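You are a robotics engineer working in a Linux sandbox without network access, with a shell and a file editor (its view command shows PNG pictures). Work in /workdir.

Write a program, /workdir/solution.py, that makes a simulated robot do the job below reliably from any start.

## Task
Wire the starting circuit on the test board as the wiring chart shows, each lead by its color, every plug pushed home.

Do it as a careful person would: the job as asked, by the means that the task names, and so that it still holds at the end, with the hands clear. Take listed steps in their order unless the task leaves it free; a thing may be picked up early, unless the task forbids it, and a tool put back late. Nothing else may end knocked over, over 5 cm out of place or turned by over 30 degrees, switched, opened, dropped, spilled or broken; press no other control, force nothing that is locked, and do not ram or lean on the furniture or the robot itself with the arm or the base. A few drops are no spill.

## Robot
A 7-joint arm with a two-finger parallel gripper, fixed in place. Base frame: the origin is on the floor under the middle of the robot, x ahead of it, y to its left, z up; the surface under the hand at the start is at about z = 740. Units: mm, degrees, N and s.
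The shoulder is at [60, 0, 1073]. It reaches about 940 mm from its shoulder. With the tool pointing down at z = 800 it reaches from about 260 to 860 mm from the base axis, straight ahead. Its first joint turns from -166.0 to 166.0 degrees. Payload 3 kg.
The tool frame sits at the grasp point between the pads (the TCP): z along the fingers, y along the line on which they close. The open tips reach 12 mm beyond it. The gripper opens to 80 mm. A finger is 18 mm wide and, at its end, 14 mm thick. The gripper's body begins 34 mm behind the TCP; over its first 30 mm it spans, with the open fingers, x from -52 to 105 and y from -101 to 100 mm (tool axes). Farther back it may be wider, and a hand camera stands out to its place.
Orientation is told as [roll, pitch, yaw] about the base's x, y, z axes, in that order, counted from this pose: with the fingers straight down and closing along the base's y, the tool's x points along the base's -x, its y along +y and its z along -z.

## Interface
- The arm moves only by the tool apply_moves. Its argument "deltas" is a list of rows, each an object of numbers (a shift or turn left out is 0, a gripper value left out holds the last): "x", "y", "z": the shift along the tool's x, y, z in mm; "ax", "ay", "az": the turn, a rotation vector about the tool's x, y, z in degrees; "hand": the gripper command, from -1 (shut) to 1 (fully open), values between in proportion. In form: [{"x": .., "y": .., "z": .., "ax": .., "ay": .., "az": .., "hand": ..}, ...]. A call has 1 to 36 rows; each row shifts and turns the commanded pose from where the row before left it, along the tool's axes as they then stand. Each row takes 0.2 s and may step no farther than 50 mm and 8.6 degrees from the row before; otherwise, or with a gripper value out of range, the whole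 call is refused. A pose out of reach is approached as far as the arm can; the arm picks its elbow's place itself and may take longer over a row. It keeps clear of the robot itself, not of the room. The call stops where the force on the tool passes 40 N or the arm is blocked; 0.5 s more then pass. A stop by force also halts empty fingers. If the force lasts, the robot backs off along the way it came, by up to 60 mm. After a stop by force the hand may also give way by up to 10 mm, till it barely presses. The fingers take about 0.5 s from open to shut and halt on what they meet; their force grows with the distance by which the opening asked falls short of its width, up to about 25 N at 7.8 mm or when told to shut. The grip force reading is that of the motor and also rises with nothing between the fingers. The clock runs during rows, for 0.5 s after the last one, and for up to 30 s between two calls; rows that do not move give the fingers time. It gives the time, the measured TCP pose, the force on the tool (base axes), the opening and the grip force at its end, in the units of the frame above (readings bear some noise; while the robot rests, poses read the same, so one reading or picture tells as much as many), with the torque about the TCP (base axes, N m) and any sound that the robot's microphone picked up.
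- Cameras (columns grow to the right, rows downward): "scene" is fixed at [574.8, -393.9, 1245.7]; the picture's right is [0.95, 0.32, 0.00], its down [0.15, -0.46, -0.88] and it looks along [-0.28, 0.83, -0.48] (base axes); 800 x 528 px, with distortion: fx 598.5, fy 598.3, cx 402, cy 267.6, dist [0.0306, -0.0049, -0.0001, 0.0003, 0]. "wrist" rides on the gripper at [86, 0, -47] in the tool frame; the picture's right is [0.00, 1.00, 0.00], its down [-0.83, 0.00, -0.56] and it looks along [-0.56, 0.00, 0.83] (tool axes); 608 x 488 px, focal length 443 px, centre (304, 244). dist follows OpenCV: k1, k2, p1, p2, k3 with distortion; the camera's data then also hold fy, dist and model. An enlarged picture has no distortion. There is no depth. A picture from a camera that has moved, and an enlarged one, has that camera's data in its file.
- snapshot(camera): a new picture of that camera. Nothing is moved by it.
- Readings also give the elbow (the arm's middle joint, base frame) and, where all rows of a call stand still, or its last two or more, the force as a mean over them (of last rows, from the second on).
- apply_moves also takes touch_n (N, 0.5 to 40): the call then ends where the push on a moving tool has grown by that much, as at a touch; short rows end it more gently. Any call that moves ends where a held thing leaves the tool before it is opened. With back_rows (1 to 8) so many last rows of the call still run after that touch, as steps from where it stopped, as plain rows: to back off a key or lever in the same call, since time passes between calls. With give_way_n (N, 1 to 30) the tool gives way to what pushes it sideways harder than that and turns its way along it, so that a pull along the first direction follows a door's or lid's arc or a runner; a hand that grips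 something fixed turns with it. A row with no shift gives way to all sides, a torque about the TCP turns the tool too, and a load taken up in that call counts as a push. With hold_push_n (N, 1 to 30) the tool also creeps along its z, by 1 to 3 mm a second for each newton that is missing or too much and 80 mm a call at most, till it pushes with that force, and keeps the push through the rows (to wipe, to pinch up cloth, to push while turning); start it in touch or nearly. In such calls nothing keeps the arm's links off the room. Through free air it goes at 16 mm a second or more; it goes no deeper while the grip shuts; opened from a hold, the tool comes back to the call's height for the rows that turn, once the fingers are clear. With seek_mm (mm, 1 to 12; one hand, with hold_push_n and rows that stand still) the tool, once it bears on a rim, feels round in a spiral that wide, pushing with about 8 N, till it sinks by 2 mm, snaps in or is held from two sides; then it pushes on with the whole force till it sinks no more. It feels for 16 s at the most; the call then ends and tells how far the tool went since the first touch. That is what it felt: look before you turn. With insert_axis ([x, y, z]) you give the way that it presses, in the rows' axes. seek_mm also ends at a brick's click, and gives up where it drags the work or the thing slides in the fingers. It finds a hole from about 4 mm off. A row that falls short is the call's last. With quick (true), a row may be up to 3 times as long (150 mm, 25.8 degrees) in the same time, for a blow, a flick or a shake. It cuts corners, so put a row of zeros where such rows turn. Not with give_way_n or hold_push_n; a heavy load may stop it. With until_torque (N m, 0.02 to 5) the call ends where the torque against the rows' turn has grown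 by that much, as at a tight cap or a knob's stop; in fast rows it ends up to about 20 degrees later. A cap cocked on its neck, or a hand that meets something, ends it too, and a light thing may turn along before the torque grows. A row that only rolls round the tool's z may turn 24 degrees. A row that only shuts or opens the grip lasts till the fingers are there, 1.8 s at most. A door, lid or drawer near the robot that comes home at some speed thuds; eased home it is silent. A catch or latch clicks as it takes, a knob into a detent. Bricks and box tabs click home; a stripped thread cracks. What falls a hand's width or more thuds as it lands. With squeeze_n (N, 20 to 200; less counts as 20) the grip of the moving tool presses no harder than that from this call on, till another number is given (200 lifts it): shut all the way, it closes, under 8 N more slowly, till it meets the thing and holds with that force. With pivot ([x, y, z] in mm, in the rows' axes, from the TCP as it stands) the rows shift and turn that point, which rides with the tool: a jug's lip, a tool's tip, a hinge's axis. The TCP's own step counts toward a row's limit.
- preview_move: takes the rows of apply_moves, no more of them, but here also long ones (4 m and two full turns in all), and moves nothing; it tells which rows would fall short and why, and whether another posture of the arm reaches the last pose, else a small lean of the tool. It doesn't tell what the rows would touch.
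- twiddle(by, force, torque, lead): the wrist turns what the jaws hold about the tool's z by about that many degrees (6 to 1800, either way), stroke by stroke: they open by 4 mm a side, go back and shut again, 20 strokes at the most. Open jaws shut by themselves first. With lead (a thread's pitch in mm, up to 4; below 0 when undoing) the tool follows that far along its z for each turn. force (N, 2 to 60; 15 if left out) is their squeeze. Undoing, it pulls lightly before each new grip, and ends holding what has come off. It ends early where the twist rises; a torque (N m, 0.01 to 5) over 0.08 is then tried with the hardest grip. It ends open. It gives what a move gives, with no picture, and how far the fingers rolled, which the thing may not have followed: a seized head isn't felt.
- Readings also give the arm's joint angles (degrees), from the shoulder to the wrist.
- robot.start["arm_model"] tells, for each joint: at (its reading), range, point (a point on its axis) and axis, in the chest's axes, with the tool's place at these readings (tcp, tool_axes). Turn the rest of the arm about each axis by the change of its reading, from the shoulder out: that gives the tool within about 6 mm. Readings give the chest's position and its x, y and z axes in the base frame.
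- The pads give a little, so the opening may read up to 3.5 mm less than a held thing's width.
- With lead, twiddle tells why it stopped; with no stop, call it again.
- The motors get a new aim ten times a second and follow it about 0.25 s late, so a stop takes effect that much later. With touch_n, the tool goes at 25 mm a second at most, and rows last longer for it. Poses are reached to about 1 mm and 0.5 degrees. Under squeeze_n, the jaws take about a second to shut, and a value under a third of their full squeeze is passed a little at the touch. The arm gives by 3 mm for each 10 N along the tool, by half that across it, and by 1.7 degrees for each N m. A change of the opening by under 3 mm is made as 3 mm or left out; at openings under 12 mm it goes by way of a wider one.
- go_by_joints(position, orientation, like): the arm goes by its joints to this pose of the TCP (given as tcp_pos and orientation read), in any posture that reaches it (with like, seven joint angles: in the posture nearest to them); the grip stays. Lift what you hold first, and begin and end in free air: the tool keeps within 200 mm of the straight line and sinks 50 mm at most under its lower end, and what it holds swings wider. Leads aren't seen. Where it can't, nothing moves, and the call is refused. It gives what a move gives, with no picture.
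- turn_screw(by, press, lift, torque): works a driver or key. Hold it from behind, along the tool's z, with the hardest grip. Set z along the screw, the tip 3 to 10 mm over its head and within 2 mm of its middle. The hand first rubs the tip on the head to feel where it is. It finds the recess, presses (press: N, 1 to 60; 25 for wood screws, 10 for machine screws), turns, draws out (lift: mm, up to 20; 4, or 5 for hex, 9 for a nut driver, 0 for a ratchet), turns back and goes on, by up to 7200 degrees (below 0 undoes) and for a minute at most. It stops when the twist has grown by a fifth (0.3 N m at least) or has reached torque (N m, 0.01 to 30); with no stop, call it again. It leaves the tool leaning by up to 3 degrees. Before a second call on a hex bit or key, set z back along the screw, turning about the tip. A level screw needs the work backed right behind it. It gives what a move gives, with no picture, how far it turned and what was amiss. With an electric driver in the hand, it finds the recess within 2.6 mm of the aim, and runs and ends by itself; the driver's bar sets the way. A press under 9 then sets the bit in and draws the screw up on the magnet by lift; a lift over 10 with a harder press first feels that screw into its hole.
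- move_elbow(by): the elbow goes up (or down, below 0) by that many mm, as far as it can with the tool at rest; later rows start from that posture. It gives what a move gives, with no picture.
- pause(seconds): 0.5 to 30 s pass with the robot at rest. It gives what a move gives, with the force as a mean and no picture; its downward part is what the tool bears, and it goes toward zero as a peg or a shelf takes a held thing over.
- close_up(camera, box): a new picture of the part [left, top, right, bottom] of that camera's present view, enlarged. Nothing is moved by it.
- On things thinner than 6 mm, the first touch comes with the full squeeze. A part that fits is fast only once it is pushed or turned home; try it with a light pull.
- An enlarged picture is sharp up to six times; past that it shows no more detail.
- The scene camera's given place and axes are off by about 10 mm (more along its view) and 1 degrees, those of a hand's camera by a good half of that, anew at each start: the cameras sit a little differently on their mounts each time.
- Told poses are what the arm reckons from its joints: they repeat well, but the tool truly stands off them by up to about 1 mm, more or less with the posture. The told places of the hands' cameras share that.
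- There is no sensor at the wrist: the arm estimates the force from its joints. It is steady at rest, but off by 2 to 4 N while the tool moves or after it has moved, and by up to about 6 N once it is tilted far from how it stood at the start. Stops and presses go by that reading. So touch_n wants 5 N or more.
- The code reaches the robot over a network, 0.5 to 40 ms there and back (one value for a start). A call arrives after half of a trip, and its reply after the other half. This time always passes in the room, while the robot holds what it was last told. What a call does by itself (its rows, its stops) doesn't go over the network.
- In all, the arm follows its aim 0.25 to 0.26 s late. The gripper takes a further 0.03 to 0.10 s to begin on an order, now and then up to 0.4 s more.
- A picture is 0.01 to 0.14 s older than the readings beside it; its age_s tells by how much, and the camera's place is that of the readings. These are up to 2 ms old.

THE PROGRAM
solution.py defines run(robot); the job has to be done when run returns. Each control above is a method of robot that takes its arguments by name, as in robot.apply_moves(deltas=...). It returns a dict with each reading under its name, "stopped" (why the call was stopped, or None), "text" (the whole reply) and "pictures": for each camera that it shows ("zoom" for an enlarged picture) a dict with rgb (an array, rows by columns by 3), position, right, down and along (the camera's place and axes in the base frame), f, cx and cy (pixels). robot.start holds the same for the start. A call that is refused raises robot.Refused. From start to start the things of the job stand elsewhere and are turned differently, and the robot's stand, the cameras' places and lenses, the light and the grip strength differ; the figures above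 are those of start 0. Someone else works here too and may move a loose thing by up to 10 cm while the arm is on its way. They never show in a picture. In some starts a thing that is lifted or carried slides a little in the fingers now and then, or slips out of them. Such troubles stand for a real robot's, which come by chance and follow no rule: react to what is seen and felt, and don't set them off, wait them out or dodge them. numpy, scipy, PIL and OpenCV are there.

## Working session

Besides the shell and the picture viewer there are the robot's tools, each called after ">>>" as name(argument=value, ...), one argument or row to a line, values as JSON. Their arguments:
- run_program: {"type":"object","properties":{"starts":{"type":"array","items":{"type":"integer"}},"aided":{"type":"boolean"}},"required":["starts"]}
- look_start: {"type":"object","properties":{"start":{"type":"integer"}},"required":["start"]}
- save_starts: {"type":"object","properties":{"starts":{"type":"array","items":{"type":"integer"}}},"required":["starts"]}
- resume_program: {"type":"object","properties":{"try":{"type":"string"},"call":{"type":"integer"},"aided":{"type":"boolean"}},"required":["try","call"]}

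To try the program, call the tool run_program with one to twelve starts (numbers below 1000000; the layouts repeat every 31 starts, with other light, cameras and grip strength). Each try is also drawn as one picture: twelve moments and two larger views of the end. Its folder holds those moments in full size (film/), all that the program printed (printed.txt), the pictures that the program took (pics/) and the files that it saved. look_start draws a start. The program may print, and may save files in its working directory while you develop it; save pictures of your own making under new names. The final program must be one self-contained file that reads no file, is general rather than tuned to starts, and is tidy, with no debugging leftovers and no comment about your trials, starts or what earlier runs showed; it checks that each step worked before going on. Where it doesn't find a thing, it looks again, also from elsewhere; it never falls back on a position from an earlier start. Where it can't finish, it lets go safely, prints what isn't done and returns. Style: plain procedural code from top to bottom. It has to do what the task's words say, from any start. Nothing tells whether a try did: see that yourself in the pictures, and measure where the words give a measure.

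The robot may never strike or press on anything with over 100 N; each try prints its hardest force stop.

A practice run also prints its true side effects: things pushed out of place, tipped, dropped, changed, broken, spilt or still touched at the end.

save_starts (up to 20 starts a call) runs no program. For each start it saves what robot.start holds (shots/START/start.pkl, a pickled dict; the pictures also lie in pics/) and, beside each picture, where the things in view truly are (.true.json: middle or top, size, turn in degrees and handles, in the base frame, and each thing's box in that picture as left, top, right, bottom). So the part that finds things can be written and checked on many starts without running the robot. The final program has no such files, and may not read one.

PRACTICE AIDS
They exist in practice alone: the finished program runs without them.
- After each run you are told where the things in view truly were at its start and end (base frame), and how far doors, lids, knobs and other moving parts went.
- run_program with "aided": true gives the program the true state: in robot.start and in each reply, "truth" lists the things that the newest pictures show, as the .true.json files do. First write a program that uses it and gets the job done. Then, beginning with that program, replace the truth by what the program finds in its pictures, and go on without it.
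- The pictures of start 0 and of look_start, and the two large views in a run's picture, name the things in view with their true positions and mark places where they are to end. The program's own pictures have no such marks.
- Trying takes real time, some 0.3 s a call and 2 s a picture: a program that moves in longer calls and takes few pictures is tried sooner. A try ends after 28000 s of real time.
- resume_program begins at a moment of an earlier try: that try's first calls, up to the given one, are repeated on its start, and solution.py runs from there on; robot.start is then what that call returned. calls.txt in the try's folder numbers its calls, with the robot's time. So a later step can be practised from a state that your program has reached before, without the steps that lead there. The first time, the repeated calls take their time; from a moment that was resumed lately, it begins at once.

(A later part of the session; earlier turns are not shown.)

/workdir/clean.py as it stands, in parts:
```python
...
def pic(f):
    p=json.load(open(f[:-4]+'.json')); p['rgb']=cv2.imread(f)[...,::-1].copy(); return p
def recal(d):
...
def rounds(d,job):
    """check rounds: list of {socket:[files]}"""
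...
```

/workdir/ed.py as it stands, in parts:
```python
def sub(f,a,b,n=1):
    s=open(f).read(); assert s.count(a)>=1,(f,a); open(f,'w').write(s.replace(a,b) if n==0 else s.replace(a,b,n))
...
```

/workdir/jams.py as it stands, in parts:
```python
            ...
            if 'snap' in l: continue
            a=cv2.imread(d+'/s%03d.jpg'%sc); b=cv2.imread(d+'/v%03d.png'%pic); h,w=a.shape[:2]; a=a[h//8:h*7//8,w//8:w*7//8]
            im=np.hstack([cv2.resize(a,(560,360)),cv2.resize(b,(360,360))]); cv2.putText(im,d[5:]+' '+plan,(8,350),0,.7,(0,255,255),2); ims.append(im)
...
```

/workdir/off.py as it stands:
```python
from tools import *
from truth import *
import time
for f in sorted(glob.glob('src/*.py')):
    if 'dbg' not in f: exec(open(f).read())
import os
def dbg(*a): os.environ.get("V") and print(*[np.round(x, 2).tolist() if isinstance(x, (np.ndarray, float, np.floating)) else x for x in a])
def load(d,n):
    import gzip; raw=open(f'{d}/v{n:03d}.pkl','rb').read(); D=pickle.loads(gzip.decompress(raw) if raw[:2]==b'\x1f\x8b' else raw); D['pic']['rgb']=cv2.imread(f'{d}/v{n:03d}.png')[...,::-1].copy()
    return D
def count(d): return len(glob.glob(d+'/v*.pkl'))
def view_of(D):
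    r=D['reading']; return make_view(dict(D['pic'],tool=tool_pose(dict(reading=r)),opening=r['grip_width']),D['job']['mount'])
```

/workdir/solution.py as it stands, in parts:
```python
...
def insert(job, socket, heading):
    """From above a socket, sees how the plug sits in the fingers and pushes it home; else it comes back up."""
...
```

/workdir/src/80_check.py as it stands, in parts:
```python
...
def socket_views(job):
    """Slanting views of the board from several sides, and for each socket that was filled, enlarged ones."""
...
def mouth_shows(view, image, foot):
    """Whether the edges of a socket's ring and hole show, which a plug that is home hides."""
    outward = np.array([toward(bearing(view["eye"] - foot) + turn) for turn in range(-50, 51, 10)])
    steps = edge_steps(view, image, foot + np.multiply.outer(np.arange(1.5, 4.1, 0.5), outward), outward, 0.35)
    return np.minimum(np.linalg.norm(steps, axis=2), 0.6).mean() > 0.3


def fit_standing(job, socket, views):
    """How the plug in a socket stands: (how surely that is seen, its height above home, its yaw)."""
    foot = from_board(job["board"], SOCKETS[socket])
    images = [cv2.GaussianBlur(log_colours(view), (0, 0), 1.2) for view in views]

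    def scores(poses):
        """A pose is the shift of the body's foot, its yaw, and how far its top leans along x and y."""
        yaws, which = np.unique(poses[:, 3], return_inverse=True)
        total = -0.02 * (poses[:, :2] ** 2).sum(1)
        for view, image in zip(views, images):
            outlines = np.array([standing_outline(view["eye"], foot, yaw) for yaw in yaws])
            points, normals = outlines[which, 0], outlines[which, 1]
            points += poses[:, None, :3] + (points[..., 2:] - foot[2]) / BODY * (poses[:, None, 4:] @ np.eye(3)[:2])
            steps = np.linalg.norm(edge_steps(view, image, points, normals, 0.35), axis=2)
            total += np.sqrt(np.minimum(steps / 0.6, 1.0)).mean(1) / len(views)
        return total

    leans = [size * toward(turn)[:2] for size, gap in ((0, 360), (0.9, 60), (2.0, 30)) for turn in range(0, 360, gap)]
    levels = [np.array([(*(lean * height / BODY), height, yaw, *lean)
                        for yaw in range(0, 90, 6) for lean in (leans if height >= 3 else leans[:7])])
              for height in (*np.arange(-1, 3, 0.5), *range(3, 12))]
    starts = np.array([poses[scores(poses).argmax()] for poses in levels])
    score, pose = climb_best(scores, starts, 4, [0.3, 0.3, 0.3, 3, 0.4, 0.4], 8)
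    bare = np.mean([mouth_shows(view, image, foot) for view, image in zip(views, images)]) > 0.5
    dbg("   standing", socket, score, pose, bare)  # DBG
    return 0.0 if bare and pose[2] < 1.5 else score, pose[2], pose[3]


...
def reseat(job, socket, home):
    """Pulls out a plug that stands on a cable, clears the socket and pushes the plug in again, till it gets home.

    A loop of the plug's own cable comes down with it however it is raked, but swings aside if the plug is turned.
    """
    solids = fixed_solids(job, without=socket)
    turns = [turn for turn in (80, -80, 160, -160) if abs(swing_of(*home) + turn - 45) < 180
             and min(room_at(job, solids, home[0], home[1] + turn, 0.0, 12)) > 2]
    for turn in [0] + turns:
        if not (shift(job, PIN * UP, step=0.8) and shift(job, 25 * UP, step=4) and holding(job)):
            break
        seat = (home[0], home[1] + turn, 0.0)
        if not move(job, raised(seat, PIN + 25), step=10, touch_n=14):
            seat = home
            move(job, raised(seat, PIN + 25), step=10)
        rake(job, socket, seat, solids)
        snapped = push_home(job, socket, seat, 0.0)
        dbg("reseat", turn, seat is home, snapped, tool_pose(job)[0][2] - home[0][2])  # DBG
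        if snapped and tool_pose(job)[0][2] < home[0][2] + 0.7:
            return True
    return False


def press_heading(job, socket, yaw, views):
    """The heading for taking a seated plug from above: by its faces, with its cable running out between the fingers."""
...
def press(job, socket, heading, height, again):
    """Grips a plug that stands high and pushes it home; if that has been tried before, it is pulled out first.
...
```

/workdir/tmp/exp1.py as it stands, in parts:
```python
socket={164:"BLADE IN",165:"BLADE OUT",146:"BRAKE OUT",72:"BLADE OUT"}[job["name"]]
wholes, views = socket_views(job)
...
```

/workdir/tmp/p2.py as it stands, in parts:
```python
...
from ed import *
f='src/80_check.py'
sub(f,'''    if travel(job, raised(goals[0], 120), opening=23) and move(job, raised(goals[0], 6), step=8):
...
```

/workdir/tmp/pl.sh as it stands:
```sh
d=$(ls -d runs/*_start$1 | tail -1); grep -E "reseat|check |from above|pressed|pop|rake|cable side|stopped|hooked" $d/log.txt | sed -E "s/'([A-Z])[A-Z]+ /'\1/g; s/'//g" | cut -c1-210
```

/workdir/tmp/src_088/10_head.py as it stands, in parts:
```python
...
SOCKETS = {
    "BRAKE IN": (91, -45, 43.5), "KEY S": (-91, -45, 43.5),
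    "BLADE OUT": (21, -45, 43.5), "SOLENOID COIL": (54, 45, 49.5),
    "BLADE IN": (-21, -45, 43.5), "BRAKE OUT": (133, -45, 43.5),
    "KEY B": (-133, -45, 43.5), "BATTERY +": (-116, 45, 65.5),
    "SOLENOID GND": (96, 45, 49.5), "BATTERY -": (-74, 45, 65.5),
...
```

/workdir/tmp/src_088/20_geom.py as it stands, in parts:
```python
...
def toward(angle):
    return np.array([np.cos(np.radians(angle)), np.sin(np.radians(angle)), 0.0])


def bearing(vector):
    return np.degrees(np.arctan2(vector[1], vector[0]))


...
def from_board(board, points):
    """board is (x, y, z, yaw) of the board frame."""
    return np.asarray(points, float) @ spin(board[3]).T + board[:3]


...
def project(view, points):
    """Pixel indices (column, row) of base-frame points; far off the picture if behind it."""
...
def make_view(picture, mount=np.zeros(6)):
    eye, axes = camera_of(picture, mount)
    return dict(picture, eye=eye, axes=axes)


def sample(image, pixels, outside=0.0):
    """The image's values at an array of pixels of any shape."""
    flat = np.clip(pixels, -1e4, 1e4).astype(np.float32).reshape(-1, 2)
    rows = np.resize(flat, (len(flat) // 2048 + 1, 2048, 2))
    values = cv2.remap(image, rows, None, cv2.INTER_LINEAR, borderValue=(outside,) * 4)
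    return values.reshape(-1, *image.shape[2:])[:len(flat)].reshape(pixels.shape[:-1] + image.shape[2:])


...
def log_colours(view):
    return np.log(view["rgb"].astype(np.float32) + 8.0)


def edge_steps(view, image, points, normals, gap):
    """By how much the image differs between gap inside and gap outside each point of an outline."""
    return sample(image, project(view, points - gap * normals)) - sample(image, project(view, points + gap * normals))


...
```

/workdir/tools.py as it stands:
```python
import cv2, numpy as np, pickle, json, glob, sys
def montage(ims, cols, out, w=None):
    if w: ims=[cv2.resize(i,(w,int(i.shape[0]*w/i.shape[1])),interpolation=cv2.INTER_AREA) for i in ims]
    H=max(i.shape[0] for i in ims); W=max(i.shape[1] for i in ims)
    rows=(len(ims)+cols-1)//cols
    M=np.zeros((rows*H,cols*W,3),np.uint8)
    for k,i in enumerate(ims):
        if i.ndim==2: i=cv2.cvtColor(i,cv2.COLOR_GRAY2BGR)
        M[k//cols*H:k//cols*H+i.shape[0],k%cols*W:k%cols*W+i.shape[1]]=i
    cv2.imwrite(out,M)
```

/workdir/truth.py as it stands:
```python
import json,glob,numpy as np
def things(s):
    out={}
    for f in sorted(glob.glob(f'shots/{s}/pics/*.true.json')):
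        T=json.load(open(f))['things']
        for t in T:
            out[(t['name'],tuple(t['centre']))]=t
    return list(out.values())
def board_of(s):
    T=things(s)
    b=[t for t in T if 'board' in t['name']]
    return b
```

View /workdir/tmp/m1.png

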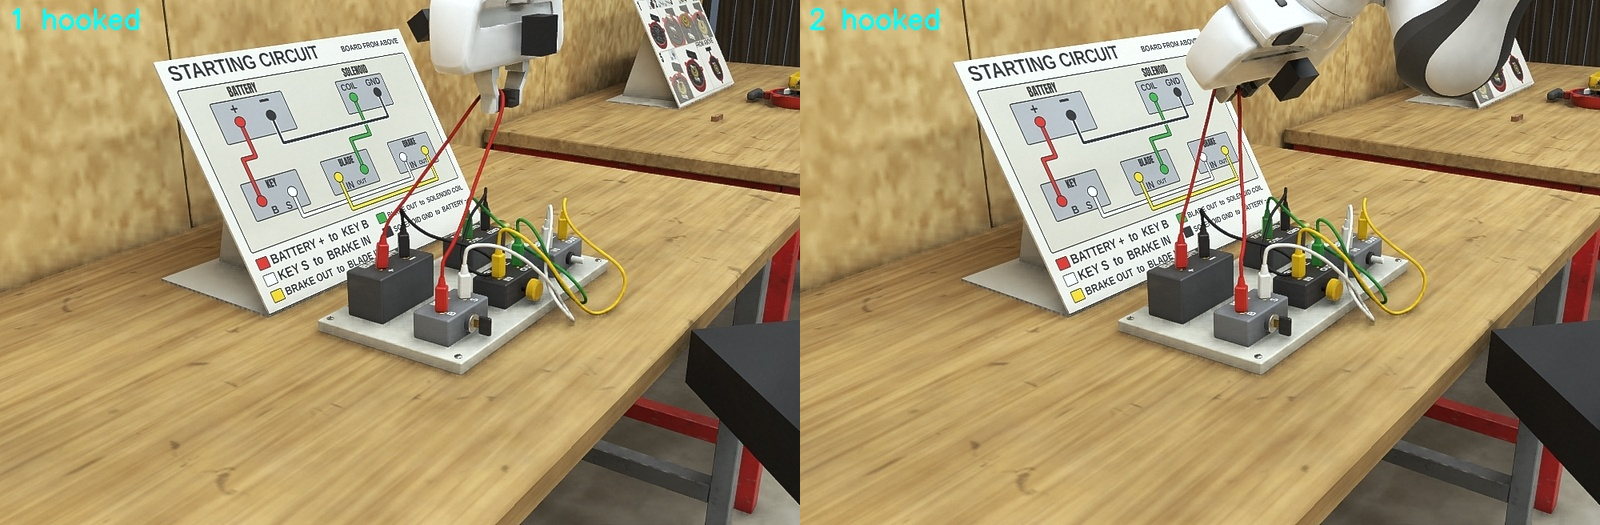

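```bash
cd /workdir && d=runs/093_start165; grep -n "mv t" $d/log.txt | sed -n '/^38[0-9]/,$p' | cut -c1-170 | head -24; python - <<'E'
from off import *
d='runs/093_start165'
ims=[]
for n in (61,72,83,94,105):
    D=load(d,n); v=view_of(D); foot=from_board(D['job']['board'],SOCKETS['BLADE IN'])
    image=cv2.GaussianBlur(log_colours(v),(0,0),1.2)
    outward = np.array([toward(bearing(v["eye"] - foot) + turn) for turn in range(-50, 51, 10)])
    steps = edge_steps(v, image, foot + np.multiply.outer(np.arange(1.5, 4.1, 0.5), outward), outward, 0.35)
    print(n,np.minimum(np.linalg.norm(steps, axis=2), 0.6).mean())
    im=v['rgb'][...,::-1].copy()
    for p in project(v,foot + np.multiply.outer(np.arange(1.5, 4.1, 0.5), outward)).reshape(-1,2): cv2.circle(im,(int(p[0]),int(p[1])),1,(255,0,255),-1)
    ims.append(cv2.resize(im,(400,320)))
for n in (113,124,135,146,157):
    ims.append(cv2.resize(cv2.imread(d+'/v%03d.png'%n),(400,320)))
montage(ims,5,'tmp/m1.png')
E
```

```text
380:   mv t=1325.7 n=15 [-68.6, 14.0, 130.5] sw 162 tilt 45 F [-2.4, -1.7, 0.4] w 23.2 [118, 30, -38, 150, 25, -31, -160]  
381:   mv t=1331.5 n=14 [-69.4, 15.6, 257.3] sw 162 tilt 45 F [0.0, 0.9, -1.9] w 23.2 [164, 24, -80, 146, 65, -9, -199]  
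382:   mv t=1332.3 n=1 [-69.0, 15.7, 257.4] sw 162 tilt 45 F [-0.8, 1.5, -1.6] w 23.2 [164, 24, -80, 146, 65, -8, -199]  
383:   mv t=1333.1 n=0 [-69.0, 15.7, 257.4] sw 162 tilt 45 F [-0.8, 1.5, -1.6] w 23.2 [164, 24, -80, 146, 65, -8, -199]  
384:   mv t=1333.8 n=4 [-69.0, 15.7, 257.4] sw 162 tilt 45 F [-0.8, 1.3, -1.6] w 23.2 [164, 24, -80, 146, 65, -8, -199]  
385:   mv t=1342.4 n=17 [-105.6, -90.3, 243.4] sw -75 tilt -15 F [0.4, -1.5, -0.7] w 79.8 [93, -10, -12, 144, -24, 47, 103]  
386:   mv t=1343.1 n=1 [-106.1, -90.5, 228.8] sw -75 tilt -15 F [0.1, -1.6, 1.6] w 79.8 [93, -9, -12, 145, -24, 45, 104]  
408:   mv t=1345.4 n=1 [-106.1, -90.6, 245.5] sw -75 tilt -15 F [-1.2, 0.3, 1.9] w 79.8 [93, -10, -11, 144, -23, 48, 103]  
409:   mv t=1347.5 n=8 [-0.2, -116.2, 244.2] sw -13 tilt -8 F [-1.4, -2.5, 1.8] w 79.8 [96, -30, -32, 160, -28, 41, 41]  
410:   mv t=1348.2 n=1 [1.3, -116.2, 245.6] sw -13 tilt -8 F [-0.7, -0.8, 1.0] w 79.8 [95, -30, -31, 160, -28, 42, 42]  
432:   mv t=1350.5 n=1 [1.2, -116.1, 245.6] sw -13 tilt -8 F [-0.7, -0.8, 0.9] w 79.8 [95, -30, -31, 160, -28, 42, 42]  
433:   mv t=1351.5 n=0 [0.9, -116.7, 245.0] sw -13 tilt -8 F [0.7, -2.2, 0.9] w 79.8 [88, -28, -23, 161, -22, 40, 38]  
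434:   mv t=1353.6 n=8 [107.0, -88.4, 244.3] sw 53 tilt -15 F [-0.5, 0.4, 0.4] w 79.8 [91, -38, -52, 162, -29, 38, -30]  
435:   mv t=1354.4 n=1 [107.3, -89.1, 230.6] sw 52 tilt -15 F [-0.9, -0.1, 0.4] w 79.8 [92, -36, -54, 162, -30, 36, -29]  
457:   mv t=1356.6 n=1 [107.4, -89.3, 244.4] sw 52 tilt -15 F [-0.2, -3.6, 1.2] w 79.8 [91, -38, -52, 161, -29, 38, -28]  
458:   mv t=1358.1 n=0 [107.2, -89.0, 244.4] sw 52 tilt -15 F [-0.7, -2.7, 0.1] w 79.8 [67, -28, -23, 163, 1, 34, -50]  
459:   mv t=1360.8 n=11 [120.8, 70.1, 244.7] sw 123 tilt -15 F [-1.4, -1.4, 1.5] w 79.8 [81, 11, -40, 119, 22, 63, -136]  
460:   mv t=1361.5 n=1 [120.0, 70.5, 229.0] sw 123 tilt -15 F [1.1, -1.1, -0.1] w 79.8 [80, 12, -39, 120, 23, 61, -137]  
482:   mv t=1363.8 n=1 [119.9, 69.8, 245.1] sw 123 tilt -15 F [0.1, -1.5, -0.5] w 79.8 [80, 11, -39, 120, 22, 62, -136]  
483:   mv t=1364.6 n=0 [120.0, 69.8, 245.2] sw 123 tilt -15 F [0.1, -1.5, -0.4] w 79.8 [80, 11, -39, 120, 22, 62, -136]  
484:   mv t=1365.9 n=4 [119.1, 70.6, 380.1] sw 123 tilt -15 F [-2.1, -1.4, 0.6] w 79.8 [79, 2, -37, 109, 14, 79, -127]  
485:   mv t=1369.2 n=4 [-25.9, 137.4, 245.8] sw 179 tilt -15 F [-0.2, -1.8, 2.8] w 79.8 [56, 27, 4, 91, 0, 77, -175]  
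486:   mv t=1370.0 n=1 [-24.5, 137.1, 244.6] sw 180 tilt -15 F [0.6, -0.3, 2.5] w 79.8 [56, 27, 4, 92, -1, 76, -175]  
487:   mv t=1370.7 n=1 [-25.0, 137.6, 229.0] sw 180 tilt -15 F [-0.5, -1.1, 1.1] w 79.8 [56, 28, 4, 92, -1, 75, -175]  
61 0.4028351
72 0.11605726
83 0.07943345
94 0.31607783
105 0.35611764
```

View /workdir/tmp/m1.png

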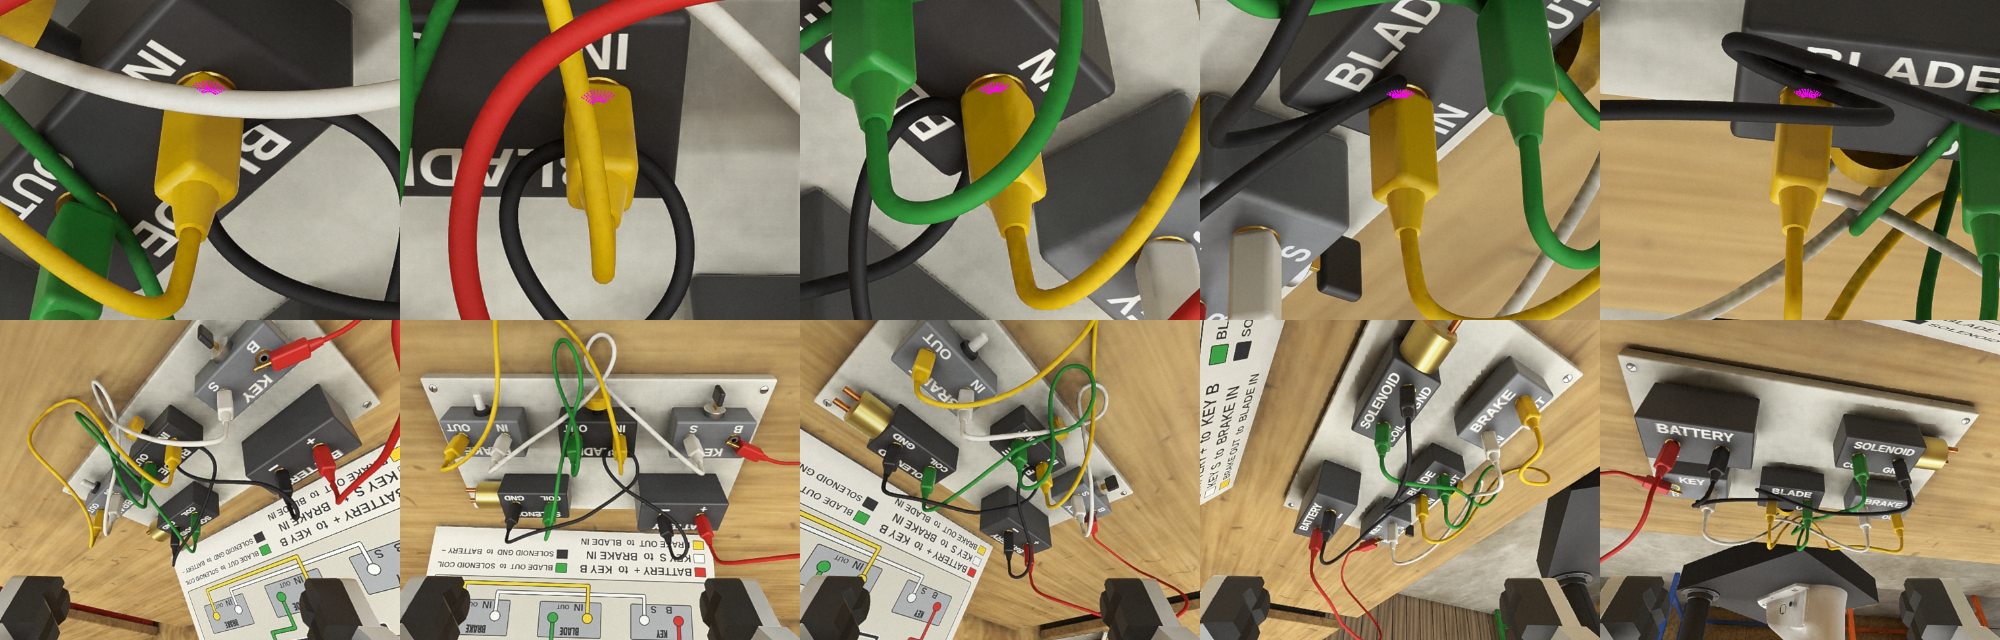

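```bash
cd /workdir; grep -h "standing.*True" runs/08[5-7]*/log.txt | head -20; grep -l "standing.*True" runs/0[89]*/log.txt; cat > t_mouth.py <<'E'
from clean import *
from tools import montage
import re
S=[]  # (label, view, foot)
d='runs/084_start131'; job=pickle.load(open('tmp/job131.pkl','rb')) if False else recal(d)
for R in rounds(d,job)[:1]:
    for name,fs in R.items():
        for f in fs: S.append((name=='SOLENOID GND',d+name,make_view(pic(f),job['mount']),from_board(job['board'],SOCKETS[name])))
for d in sorted(glob.glob('runs/08[5-7]_*'))+['runs/093_start165']:
    Z={}
    for l in open(d+'/log.txt'):
        m=re.match(r'\s+zoom (.*) (-?\d+) (\d+)$',l)
        if m: Z.setdefault(m[1],[]).append(int(m[3]))
        m=re.match(r'\s+standing (.*?) ([\d.-]+) \[(.*)\] (\w+)',l)
        if m:
            h=eval(m[3])[2]; ns=Z.pop(m[1],[])
            if h>1.5 and h<4.5: continue
            for n in ns:
                D=load(d,n); S.append((h>=4.5,d+m[1]+str(ns[0])+' h%.1f s%s'%(h,m[2]),view_of(D),from_board(D['job']['board'],SOCKETS[m[1]])))
out=[]
for lab,key,v,foot in S:
    outward = np.array([toward(bearing(v["eye"] - foot) + turn) for turn in range(-50, 51, 10)])
    image=cv2.GaussianBlur(log_colours(v),(0,0),1.2)
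    P=sample(image,project(v,foot+np.multiply.outer(np.arange(0,8.01,0.05),outward)))
    p=project(v,foot).astype(int)
    out.append((lab,key,P,cv2.getRectSubPix(v['rgb'],(160,160),tuple(map(float,p)))))
pickle.dump(out,open('tmp/mouth.pkl','wb')); print(len(out),sum(o[0] for o in out))
montage([o[3][...,::-1] for o in out if o[0]][:60],10,'tmp/m1.png')
E
python t_mouth.py
```

```text
   standing BLADE OUT 0.76 [0.19, 0.22, 9.11, 59.25, 0.25, 0.1] True
   standing KEY B 0.81 [-0.04, 0.34, 8.85, 67.88, -0.3, 0.2] True
   standing BATTERY - 0.56 [0.38, -0.11, -0.15, 39.38, -0.9, -0.63] True
   standing SOLENOID COIL 0.81 [0.11, 0.8, 8.36, 49.12, 0.15, 1.65] True
   standing SOLENOID COIL 0.82 [-0.14, 0.12, 4.68, 48.75, 0.15, 0.48] True
   standing BRAKE IN 0.52 [-0.22, -0.22, -0.52, 36.0, 2.3, -0.1] True
   standing KEY S 0.54 [-0.37, -0.08, -0.68, 29.25, 1.15, 1.48] True
   standing SOLENOID COIL 0.55 [-0.13, -0.3, -0.95, 46.5, -2.1, 2.6] True
   standing BRAKE OUT 0.48 [-0.05, -0.09, -0.5, 64.5, 0.45, 1.48] True
   standing SOLENOID GND 0.77 [-0.25, -0.15, 3.71, 41.62, 0.05, 0.0] True
   standing KEY S 0.78 [0.04, -0.15, 8.3, 42.75, -0.3, 0.25] True
   standing BLADE OUT 0.59 [-0.13, 0.03, -0.7, 64.5, -0.25, -2.78] True
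   standing SOLENOID COIL 0.57 [0.02, -0.04, -0.61, 39.38, -1.45, 0.35] True
   standing BATTERY + 0.52 [-0.15, 0.15, -0.6, 75.0, 0.75, -3.18] True
   standing BLADE OUT 0.6 [0.31, 0.09, -0.72, 35.25, -1.75, -1.28] True
   standing BATTERY - 0.52 [-0.22, -0.08, 0.34, 60.0, -0.25, 0.98] True
   standing KEY B 0.81 [-0.08, -0.04, 3.41, 61.88, 0.05, 0.25] True
   standing BRAKE IN 0.57 [0.3, -0.15, -0.9, 63.75, 1.65, 0.68] True
   standing BLADE OUT 0.84 [0.91, -0.31, 7.66, 58.88, 1.18, -0.85] True
   standing BATTERY + 0.85 [0.02, 0.37, 9.02, 42.75, -0.05, 0.58] True
runs/085_start124/log.txt
runs/085_start125/log.txt
runs/085_start130/log.txt
runs/085_start131/log.txt
runs/085_start147/log.txt
runs/085_start149/log.txt
runs/087_start125/log.txt
runs/087_start128/log.txt
runs/087_start131/log.txt
runs/087_start149/log.txt
runs/091_start164/log.txt
runs/093_start165/log.txt
3238 134
```

View /workdir/tmp/m1.png

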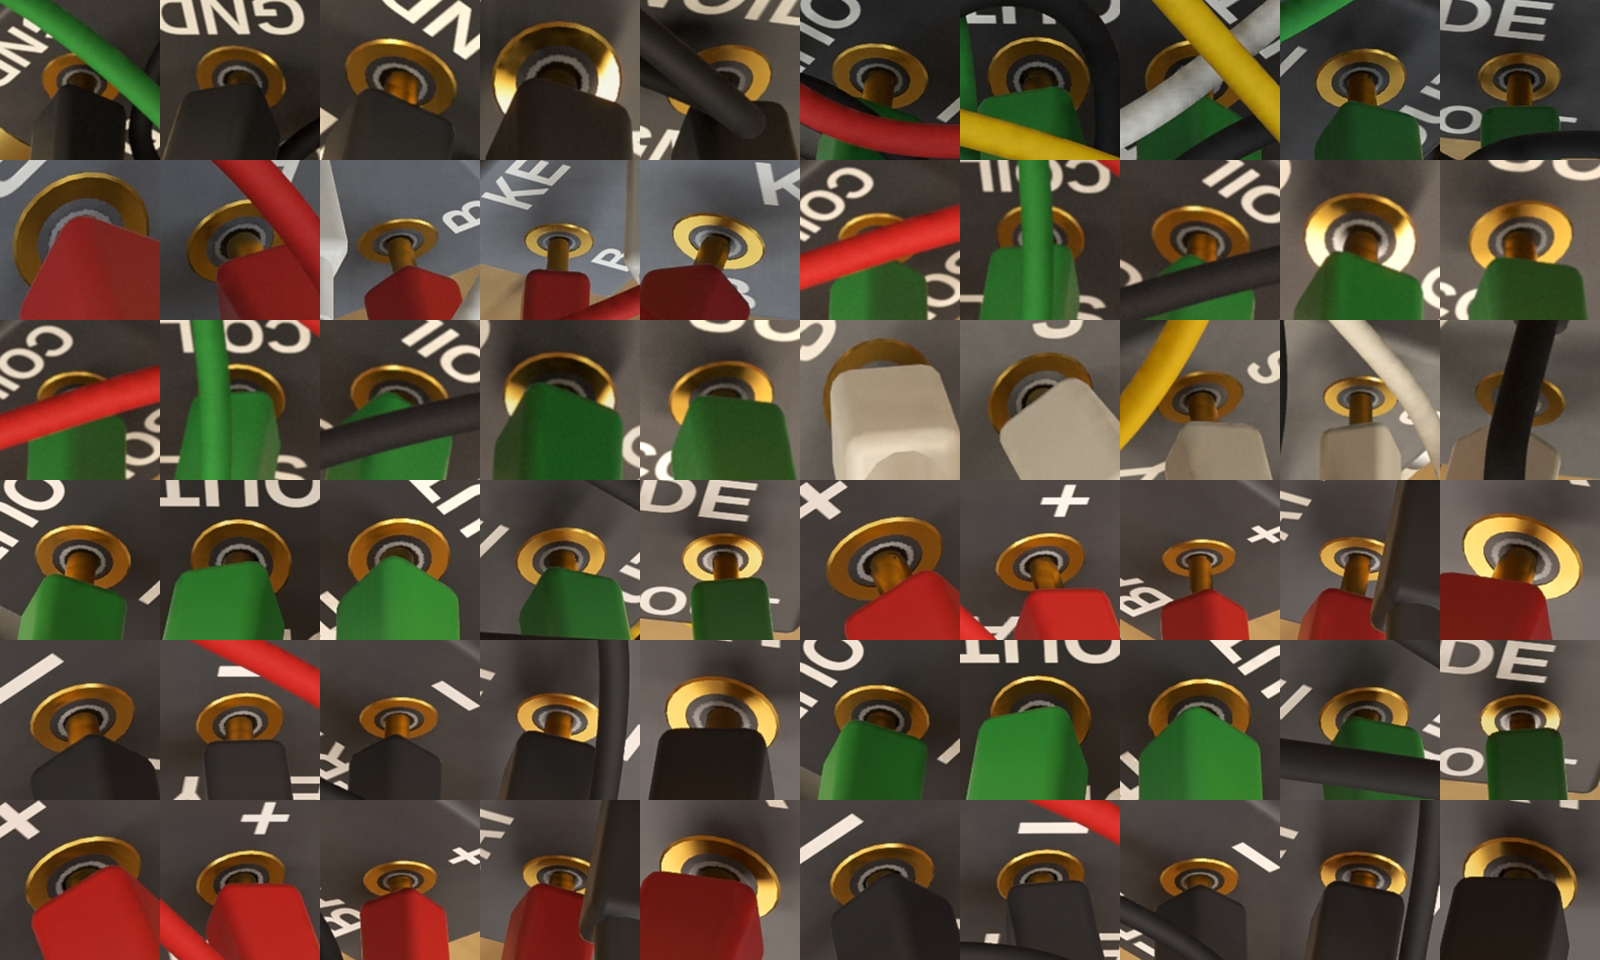

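```bash
cd /workdir && python - <<'E'
from tools import *
import re
O=pickle.load(open('tmp/mouth.pkl','rb'))
def at(P,r): return P[int(round(r/0.05))]
G={}
for lab,key,P,im in O:
    m=re.search(r' s([\d.]+)$',key)
    if m and float(m[1])<0.65 and not lab: continue
    e=np.mean([np.minimum(np.linalg.norm(at(P,r-0.35)-at(P,r+0.35),axis=1),0.6) for r in np.arange(1.5,4.1,0.5)])
    w=lambda r: at(P,r)[:,0]-at(P,r)[:,2]
    ridge=np.median(np.minimum(w(5.0)-w(3.2),w(5.0)-w(8.0)))
    ridge1=np.median(w(5.0)-w(3.2))
    G.setdefault((lab,key),[]).append((e,ridge,ridge1))
for lab in (True,False):
    A=np.array([x for (l,k),v in G.items() if l==lab for x in v])
    print(lab,len(A),'edge',np.mean(A[:,0]>0.3),[(t,round(np.mean((A[:,0]>0.3)&(A[:,1]>t)),3),round(np.mean((A[:,0]>0.3)&(A[:,2]>t)),3)) for t in (0.1,0.2,0.3,0.5)])
for (l,k),v in G.items():
    v=np.array(v); a=np.mean(v[:,0]>0.3); b=np.mean((v[:,0]>0.3)&(v[:,2]>0.2))
    if l or a>0.3: print(l,k[5:],a,b,np.round(v[:,2],1))
E
```

```text
True 134 edge 0.8432835820895522 [(0.1, np.float64(0.791), np.float64(0.799)), (0.2, np.float64(0.791), np.float64(0.799)), (0.3, np.float64(0.791), np.float64(0.799)), (0.5, np.float64(0.791), np.float64(0.799))]
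False 3021 edge 0.016881827209533268 [(0.1, np.float64(0.004), np.float64(0.005)), (0.2, np.float64(0.004), np.float64(0.005)), (0.3, np.float64(0.001), np.float64(0.002)), (0.5, np.float64(0.001), np.float64(0.002))]
True 084_start131SOLENOID GND 1.0 0.8 [-0.1  1.5  1.4  1.1  0.9]
True 085_start124BLADE OUT182 h9.1 s0.76 1.0 1.0 [1.4 1.5 1.5 1.1 1. ]
True 085_start124KEY B186 h8.8 s0.81 1.0 1.0 [1.5 1.6 1.4 0.7 0.7]
False 085_start124BRAKE OUT239 h-0.1 s0.83 0.4 0.0 [-0.3 -0.2 -0.  -0.1  0. ]
True 085_start125SOLENOID COIL185 h8.4 s0.81 0.6 0.6 [0.9 0.6 1.7 1.2 1. ]
True 085_start125SOLENOID COIL240 h4.7 s0.82 1.0 1.0 [0.8 1.4 1.4 1.1 1.2]
True 085_start131KEY S182 h8.3 s0.78 0.6 0.6 [1.1 1.5 1.4 0.8 0. ]
True 085_start149BLADE OUT249 h7.7 s0.84 1.0 1.0 [1.5 1.6 1.7 1.1 1. ]
True 085_start149BATTERY +253 h9.0 s0.85 1.0 1.0 [1.8 1.4 1.4 0.9 0.8]
True 085_start149BATTERY -255 h7.0 s0.75 1.0 1.0 [1.6 1.6 1.5 1.  1. ]
True 085_start149BLADE OUT303 h5.5 s0.84 1.0 1.0 [1.6 1.3 1.5 1.1 1.4]
True 085_start149BATTERY +307 h4.7 s0.85 1.0 1.0 [1.4 1.7 1.4 0.9 1.4]
True 085_start149BATTERY -309 h4.7 s0.77 1.0 1.0 [1.5 1.6 1.6 1.1 1. ]
True 085_start149BRAKE OUT362 h4.5 s0.87 0.6 0.4 [ 0.1  0.1 -1.1  1.2  1.3]
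True 087_start125KEY B192 h6.1 s0.8 0.4 0.4 [0.2 1.4 1.1 0.  1. ]
True 087_start125BATTERY +193 h7.7 s0.87 1.0 1.0 [1.6 1.8 1.3 0.8 1. ]
True 087_start125BATTERY +248 h5.0 s0.87 1.0 1.0 [1.4 1.6 1.2 0.8 1.3]
True 087_start128BLADE OUT182 h7.5 s0.8 0.8 0.8 [ 1.2 -0.   1.8  1.2  0.9]
True 087_start128BRAKE OUT184 h7.8 s0.84 1.0 0.8 [-0.2  1.6  1.5  1.2  0.6]
True 087_start128KEY B186 h6.8 s0.81 0.8 0.8 [0.2 1.4 1.3 0.9 1.1]
True 087_start128SOLENOID GND188 h7.1 s0.76 1.0 0.8 [-0.1  1.2  1.8  1.2  1. ]
True 087_start128BLADE OUT237 h6.2 s0.81 0.6 0.6 [0.  1.1 0.  1.1 1.4]
True 087_start131BRAKE IN183 h4.6 s0.77 0.8 0.4 [1.2 1.3 1.3 0.  0. ]
True 087_start131KEY S184 h7.2 s0.76 0.4 0.4 [1.1 1.4 0.4 0.9 0.1]
True 087_start131KEY B199 h7.2 s0.83 0.75 0.75 [1.3 0.1 0.8 1.4]
True 087_start149KEY S190 h7.1 s0.76 0.6 0.6 [1.5 1.6 0.2 1.1 0.2]
True 087_start149BLADE OUT192 h7.2 s0.87 0.8 0.8 [1.6 1.5 1.7 0.  1. ]
True 087_start149SOLENOID GND197 h7.4 s0.83 1.0 1.0 [1.4 1.6 1.6 1.2 0.7]
False 093_start165BLADE IN6 h0.4 s0.78 0.4 0.0 [ 0.1 -0.  -0.4 -0.6 -0. ]
False 093_start165BLADE IN61 h0.3 s0.8 0.6 0.2 [ 0.3 -0.1 -0.4 -0.3 -0.1]
False 093_start165BATTERY +121 h1.3 s0.76 0.4 0.2 [ 0.  -0.1  0.2 -0.1  0.1]
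```

```bash
cd /workdir && python - <<'E'
import sys; sys.path.insert(0,'.')
from ed import *
sub('src/80_check.py','''    """Whether the edges of a socket's ring and hole show, which a plug that is home hides."""
''','''    """Whether a socket's hole and the grey band inside its brass ring show, which a plug that is home hides."""
''')
sub('src/80_check.py','''    return np.minimum(np.linalg.norm(steps, axis=2), 0.6).mean() > 0.3
''','''    red, _, blue = edge_steps(view, image, foot + 4.1 * outward, -outward, 0.9).T
    return np.minimum(np.linalg.norm(steps, axis=2), 0.6).mean() > 0.3 and np.median(red - blue) > 0.5
''')
sub('src/80_check.py','for view, image in zip(views, images)]) > 0.5','for view, image in zip(views, images)]) > 0.35')
E
python - <<'E'
from clean import *
d='runs/093_start165'
for ns,name in (((61,72,83,94,105),'BLADE IN'),):
    D=[load(d,n) for n in ns]; print(fit_standing(D[0]['job'],name,[view_of(x) for x in D]))
d='runs/084_start131'; job=recal(d)
for name,fs in rounds(d,job)[0].items():
    V=[make_view(pic(f),job['mount']) for f in fs]
    print(name,[bool(mouth_shows(v,cv2.GaussianBlur(log_colours(v),(0,0),1.2),from_board(job['board'],SOCKETS[name]))) for v in V])
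E
cat > tmp/exp2.py <<'E'
wholes, views = socket_views(job)
for socket in {165:["BLADE OUT","KEY S"],146:["BRAKE OUT","SOLENOID COIL"],72:["BLADE OUT","BLADE IN"],26:["BATTERY -","BRAKE IN"],15:["BATTERY -","KEY B"]}[job["name"]]:
    score,height,yaw=fit_standing(job,socket,views[socket]); print(socket,"seen",score,height)
    print(press(job,socket,press_heading(job,socket,yaw,wholes),height,True), job["popped"])
E
python mkres2.py tmp/exp2.py; sed -i 's/if snapped and tool_pose(job)\[0\]\[2\] < home\[0\]\[2\] + 0.7:/if False:/' solution.py; grep -c "if False:" solution.py
```

```text
(0.8025295140027999, np.float64(0.35), np.float64(41.25))
BRAKE IN [False, False, False, False, False]
KEY S [False, False, False, False, False]
BLADE OUT [False, False, False, False, False]
SOLENOID COIL [False, False, False, False, False]
BRAKE OUT [False, False, False, False, False]
BLADE IN [False, False, False, False, False]
BATTERY + [False, False, False, False, False]
SOLENOID GND [False, True, True, True, True]
BATTERY - [False, False, False, False, False]
KEY B [False, False, False, False]
1
```

>>> resume_program(
  try="089_start165",
  call=634,
)

```text
start 165: the program ran to its end; ended at 1490 s after 364 calls; force stops 0; side effects: none; picture: runs/094_start165/film.png
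truly, at the start (base frame, mm): red jumper lead middle [158.0, 714.0, 743.0]; red bullet plug middle [53.0, 642.0, 746.0], turned -46.0 degrees; red bullet plug middle [83.0, 610.0, 746.0], turned -46.0 degrees; white jumper lead middle [576.0, 251.0, 743.0]; white bullet plug middle [477.0, 170.0, 746.0], turned -41.0 degrees; white bullet plug middle [510.0, 141.0, 746.0], turned -41.0 degrees; yellow jumper lead middle [110.0, 591.0, 743.0]; yellow bullet plug middle [1.0, 524.0, 746.0], turned -48.0 degrees; yellow bullet plug middle [30.0, 491.0, 746.0], turned -48.0 degrees; green jumper lead middle [7.0, 655.0, 743.0]; green bullet plug middle [-112.0, 626.0, 746.0], turned -77.0 degrees; green bullet plug middle [-102.0, 583.0, 746.0], turned -77.0 degrees; black jumper lead middle [427.0, 226.0, 743.0]; black bullet plug middle [300.0, 230.0, 746.0], turned -86.0 degrees; black bullet plug middle [306.0, 188.0, 746.0], turned -82.0 degrees
truly, at the end (base frame, mm): red jumper lead middle [212.0, 441.0, 829.0]; red bullet plug middle [248.0, 539.0, 813.0], turned -83.0 degrees; red bullet plug middle [172.0, 487.0, 791.0], turned 156.0 degrees; white jumper lead middle [249.0, 401.0, 807.0]; white bullet plug middle [330.0, 329.0, 791.0], turned 178.0 degrees; white bullet plug middle [202.0, 458.0, 791.0], turned 73.0 degrees; yellow jumper lead middle [260.0, 320.0, 799.0]; yellow bullet plug middle [360.0, 299.0, 791.0], turned 71.0 degrees; yellow bullet plug middle [251.0, 408.0, 791.0], turned -139.0 degrees; green jumper lead middle [267.0, 405.0, 809.0]; green bullet plug middle [281.0, 378.0, 791.0], turned 166.0 degrees; green bullet plug middle [368.0, 419.0, 797.0], turned 85.0 degrees; black jumper lead middle [296.0, 439.0, 825.0]; black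 bullet plug middle [277.0, 509.0, 813.0], turned 0.0 degrees; black bullet plug middle [397.0, 389.0, 797.0], turned 84.0 degrees; wiring chart middle [501.0, 571.0, 873.0], turned -47.0 degrees
job of 165
BLADE OUT seen 0.7323077073727463 2.2624999999999997
14.0 True
KEY S seen 0.6783544133178605 0.4749999999999999
14.0 True
```

>>> resume_program(
  try="043_start72",
  call=700,
)

```text
start 72: the program ran to its end; ended at 1313 s after 207 calls; force stops 1, the hardest at 40 N; side effects: none; picture: runs/095_start72/film.png
truly, at the start (base frame, mm): red jumper lead middle [158.0, 714.0, 743.0]; red bullet plug middle [53.0, 642.0, 746.0], turned -46.0 degrees; red bullet plug middle [83.0, 610.0, 746.0], turned -46.0 degrees; white jumper lead middle [576.0, 251.0, 743.0]; white bullet plug middle [477.0, 170.0, 746.0], turned -41.0 degrees; white bullet plug middle [510.0, 141.0, 746.0], turned -41.0 degrees; yellow jumper lead middle [110.0, 591.0, 743.0]; yellow bullet plug middle [1.0, 524.0, 746.0], turned -48.0 degrees; yellow bullet plug middle [30.0, 491.0, 746.0], turned -48.0 degrees; green jumper lead middle [7.0, 655.0, 743.0]; green bullet plug middle [-112.0, 626.0, 746.0], turned -77.0 degrees; green bullet plug middle [-102.0, 583.0, 746.0], turned -77.0 degrees; black jumper lead middle [427.0, 226.0, 743.0]; black bullet plug middle [300.0, 230.0, 746.0], turned -86.0 degrees; black bullet plug middle [306.0, 188.0, 746.0], turned -82.0 degrees; wiring chart middle [501.0, 571.0, 873.0], turned -47.0 degrees
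truly, at the end (base frame, mm): red jumper lead middle [222.0, 437.0, 851.0]; red bullet plug middle [248.0, 538.0, 813.0], turned -84.0 degrees; red bullet plug middle [172.0, 487.0, 791.0], turned 155.0 degrees; white jumper lead middle [237.0, 367.0, 798.0]; white bullet plug middle [330.0, 329.0, 791.0], turned 178.0 degrees; white bullet plug middle [202.0, 457.0, 791.0], turned -91.0 degrees; yellow jumper lead middle [254.0, 358.0, 822.0]; yellow bullet plug middle [360.0, 299.0, 791.0], turned 71.0 degrees; yellow bullet plug middle [248.0, 415.0, 797.0], turned -130.0 degrees; green jumper lead middle [279.0, 378.0, 805.0]; green bullet plug middle [281.0, 378.0, 791.0], turned 167.0 degrees; green bullet plug middle [368.0, 419.0, 797.0], turned 84.0 degrees; black jumper lead middle [295.0, 433.0, 825.0]; black bullet plug middle [277.0, 509.0, 813.0], turned 0.0 degrees; black bullet plug middle [397.0, 389.0, 797.0], turned 84.0 degrees; wiring chart middle [501.0, 571.0, 873.0], turned -47.0 degrees
job of 72
BLADE OUT seen 0.7816430968238522 2.65
14.0 True
BLADE IN seen 0.8094154078960418 0.125
14.0 True
```

>>> resume_program(
  try="069_start146",
  call=609,
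)

```text
start 146: the program ran to its end; ended at 1463 s after 382 calls; force stops 0; side effects: none; picture: runs/096_start146/film.png
truly, at the start (base frame, mm): red jumper lead middle [113.0, 519.0, 743.0]; red bullet plug middle [27.0, 425.0, 746.0], turned -32.0 degrees; red bullet plug middle [64.0, 401.0, 746.0], turned -32.0 degrees; white jumper lead middle [766.0, 116.0, 743.0]; white bullet plug middle [638.0, 112.0, 746.0], turned -78.0 degrees; white bullet plug middle [647.0, 69.0, 746.0], turned -78.0 degrees; yellow jumper lead middle [264.0, 597.0, 743.0]; yellow bullet plug middle [170.0, 511.0, 746.0], turned -38.0 degrees; green jumper lead middle [85.0, 647.0, 743.0]; green bullet plug middle [-8.0, 559.0, 746.0], turned -37.0 degrees; green bullet plug middle [28.0, 533.0, 746.0], turned -37.0 degrees; black jumper lead middle [546.0, 196.0, 743.0]; black bullet plug middle [460.0, 102.0, 746.0], turned -33.0 degrees; black bullet plug middle [497.0, 79.0, 746.0], turned -33.0 degrees; wiring chart middle [628.0, 543.0, 873.0], turned -36.0 degrees
truly, at the end (base frame, mm): red jumper lead middle [286.0, 373.0, 880.0]; red bullet plug middle [318.0, 468.0, 813.0], turned -55.0 degrees; red bullet plug middle [243.0, 416.0, 791.0], turned 154.0 degrees; white jumper lead middle [396.0, 367.0, 831.0]; white bullet plug middle [272.0, 387.0, 791.0], turned -2.0 degrees; white bullet plug middle [401.0, 258.0, 792.0], turned -24.0 degrees; yellow jumper lead middle [446.0, 264.0, 830.0]; yellow bullet plug middle [322.0, 337.0, 793.0], turned -52.0 degrees; yellow bullet plug middle [431.0, 228.0, 791.0], turned 100.0 degrees; green jumper lead middle [380.0, 276.0, 805.0]; green bullet plug middle [351.0, 308.0, 791.0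], turned -35.0 degrees; green bullet plug middle [439.0, 348.0, 797.0], turned 161.0 degrees; black jumper lead middle [368.0, 336.0, 842.0]; black bullet plug middle [348.0, 438.0, 813.0], turned 60.0 degrees; black bullet plug middle [468.0, 318.0, 797.0], turned 126.0 degrees; wiring chart middle [628.0, 543.0, 873.0], turned -36.0 degrees
job of 146
BRAKE OUT seen 0.862417126179729 2.0875000000000004
14.0 True
SOLENOID COIL seen 0.7918391905784607 0.13749999999999998
14.0 True
```

```bash
cd /workdir && for s in 165 72 146; do echo == $s; sh tmp/pl.sh $s | grep -v "^rake\|^cable side" | cut -c1-170; done
```

```text
== 165
from above BLADE OUT cable -105.09 100.79
   mv t=1099.7 n=18 [21.2, -44.5, 85.3] sw 182 tilt -0 F [-1.3, -0.9, 0.2] w 11.3 [56, 11, 4, 149, -2, 20, -174] pop 
reseat 0 False False 1.76
reseat -80 False True -0.54
   mv t=1203.5 n=18 [24.8, -43.3, 83.6] sw 103 tilt -0 F [-1.2, -1.6, 2.2] w 11.3 [62, 12, -3, 149, 2, 19, -98] pop 
reseat -160 False True -0.54
pressed 14.0 11.3
from above KEY S cable -45.09 -42.09
   mv t=1280.2 n=18 [-91.0, -45.1, 82.8] sw 27 tilt 0 F [-0.3, -1.2, 0.5] w 11.3 [81, 16, -7, 141, 5, 22, -24] pop 
reseat 0 False True 0.38
   mv t=1323.2 n=18 [-93.1, -43.9, 83.9] sw 27 tilt -0 F [-1.0, -1.4, -0.4] w 11.3 [80, 16, -6, 141, 4, 23, -23] pop 
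reseat 80 False True 0.38
   mv t=1379.8 n=18 [-87.6, -44.1, 83.0] sw 107 tilt 0 F [-0.8, -1.5, 0.9] w 11.3 [70, 16, 2, 141, -2, 22, -99] pop 
reseat -80 False True 0.27
   mv t=1425.8 n=18 [-89.6, -43.8, 83.9] sw -53 tilt -0 F [-1.3, -0.9, 1.4] w 11.3 [93, 17, -18, 141, 13, 23, 50] pop 
reseat 160 False True 0.38
pressed 14.0 11.3
== 72
from above BLADE OUT cable -104.79 101.84
   mv t=1129.3 n=18 [21.2, -45.4, 85.0] sw 183 tilt 0 F [-1.1, -0.3, -2.5] w 11.2 [53, 12, 6, 149, -4, 19, -174] pop 
reseat 0 False True 2.75
   mv t=1177.4 n=18 [21.4, -50.1, 84.0] sw 183 tilt 0 F [0.1, 1.5, -2.0] w 11.2 [54, 11, 5, 150, -3, 19, -175] pop 
reseat -80 False False 3.35
reseat -160 False True 0.65
pressed 14.0 11.2
from above BLADE IN cable -104.79 84.21
   mv t=1304.1 n=7 [-23.8, -44.0, 90.8] sw 160 tilt 0 F [-0.7, 0.0, 0.7] w 2.9 [89, 13, -21, 146, 13, 22, -163] pop stopped in row 4: the force on the tool passed its lim
pressed 14.0 2.9
== 146
from above BRAKE OUT cable 154.91 -54.84
   mv t=1035.8 n=18 [132.9, -44.7, 84.7] sw 52 tilt 0 F [0.1, -0.5, -1.5] w 11.3 [60, 12, -25, 149, 15, 20, -60] pop 
reseat 0 False True 0.09
   mv t=1081.2 n=18 [133.8, -45.6, 83.1] sw 53 tilt 0 F [0.0, 0.7, -2.7] w 11.3 [61, 13, -26, 149, 17, 20, -61] pop 
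reseat 80 False True 1.29
   mv t=1122.7 n=18 [133.6, -44.3, 84.3] sw 133 tilt 0 F [-0.2, -0.5, -2.0] w 11.3 [52, 12, -18, 149, 10, 20, -137] pop 
reseat -80 False True 1.19
   mv t=1169.4 n=18 [130.3, -47.5, 84.2] sw -28 tilt 0 F [-0.1, 0.9, -2.3] w 11.3 [70, 14, -34, 149, 24, 21, 15] pop 
reseat -160 False True 0.79
pressed 14.0 11.3
from above SOLENOID COIL cable -75.09 -64.22
   mv t=1238.0 n=18 [54.2, 44.5, 89.4] sw 33 tilt -0 F [0.4, 0.6, -3.7] w 11.3 [55, 20, -12, 134, 10, 27, -36] pop 
reseat 0 False True 0.24
   mv t=1290.9 n=18 [53.0, 47.6, 89.1] sw 33 tilt -0 F [0.9, -0.3, -1.4] w 11.3 [56, 20, -12, 134, 10, 26, -35] pop 
reseat 80 False True 0.64
   mv t=1347.2 n=18 [58.8, 45.1, 90.0] sw 113 tilt 0 F [0.2, -0.4, -2.6] w 11.3 [44, 19, -2, 135, 1, 26, -110] pop 
reseat -80 False True 0.24
   mv t=1399.8 n=18 [56.3, 45.9, 89.9] sw -47 tilt 0 F [0.1, 0.9, -2.5] w 11.3 [69, 21, -24, 134, 18, 28, 38] pop 
   mv t=1412.3 n=13 [55.5, 36.5, 108.5] sw 176 tilt -1 F [-3.7, -4.6, -3.0] w 11.3 [34, 16, 8, 136, -4, 29, -168]  stopped in row 11: the force on the tool changed by as 
reseat 160 True True 0.24
pressed 14.0 11.3
```

```bash
cd /workdir && d=runs/095_start72; grep -A16 "from above BLADE IN" $d/log.txt | cut -c1-200; ls $d/film | tail -3; python - <<'E'
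from tools import *
d='runs/095_start72'
ims=[cv2.imread(d+'/v%03d.png'%n) for n in (12,23,34)]
montage(ims,3,'tmp/m1.png')
E
```

```text
from above BLADE IN cable -104.79 84.21
   mv t=1282.8 n=1 [20.2, -44.1, 274.9] sw 23 tilt 0 F [-0.6, 0.1, -3.8] w 23.1 [70, -15, -10, 143, -3, 51, -14]  
   mv t=1287.9 n=22 [-21.4, -45.0, 244.1] sw 161 tilt 0 F [0.1, -0.1, -1.5] w 23.1 [90, -10, -25, 144, -6, 46, -150]  
   mv t=1288.8 n=2 [-21.3, -44.6, 189.7] sw 161 tilt 0 F [-1.2, 0.2, 0.1] w 23.1 [90, -3, -25, 146, -2, 37, -153]  
   mv t=1292.5 n=16 [-21.1, -45.3, 67.4] sw 161 tilt -0 F [-0.3, -0.1, 2.4] w 23.1 [87, 17, -19, 146, 17, 19, -167]  
   mv t=1293.2 n=1 [-20.9, -45.3, 68.8] sw 160 tilt -0 F [-0.1, 0.1, -0.1] w 23.1 [87, 17, -19, 146, 17, 19, -166]  
   mv t=1298.8 n=1 [-20.0, -45.2, 70.9] sw 160 tilt -0 F [1.6, -4.5, 7.6] w 12.6 [88, 16, -20, 146, 16, 20, -165]  
   mv t=1302.9 n=18 [-19.8, -46.0, 81.7] sw 160 tilt -1 F [1.3, -5.7, -3.8] w 12.6 [88, 15, -21, 146, 14, 22, -164]  
   mv t=1304.1 n=7 [-23.8, -44.0, 90.8] sw 160 tilt 0 F [-0.7, 0.0, 0.7] w 2.9 [89, 13, -21, 146, 13, 22, -163] pop stopped in row 4: the force on the tool passed its limit at 40 N (the readings are f
pressed 14.0 2.9
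   mv t=1305.4 n=1 [-23.6, -43.8, 90.4] sw 160 tilt 0 F [0.3, 1.6, -0.6] w 23.0 [89, 13, -22, 146, 13, 22, -163]  
   mv t=1313.4 n=16 [-21.5, -45.2, 274.9] sw 160 tilt 0 F [-0.9, 0.6, -2.5] w 22.8 [90, -14, -24, 142, -7, 51, -148]  
09_1001s.png
10_1129s.png
11_1313s.png
```

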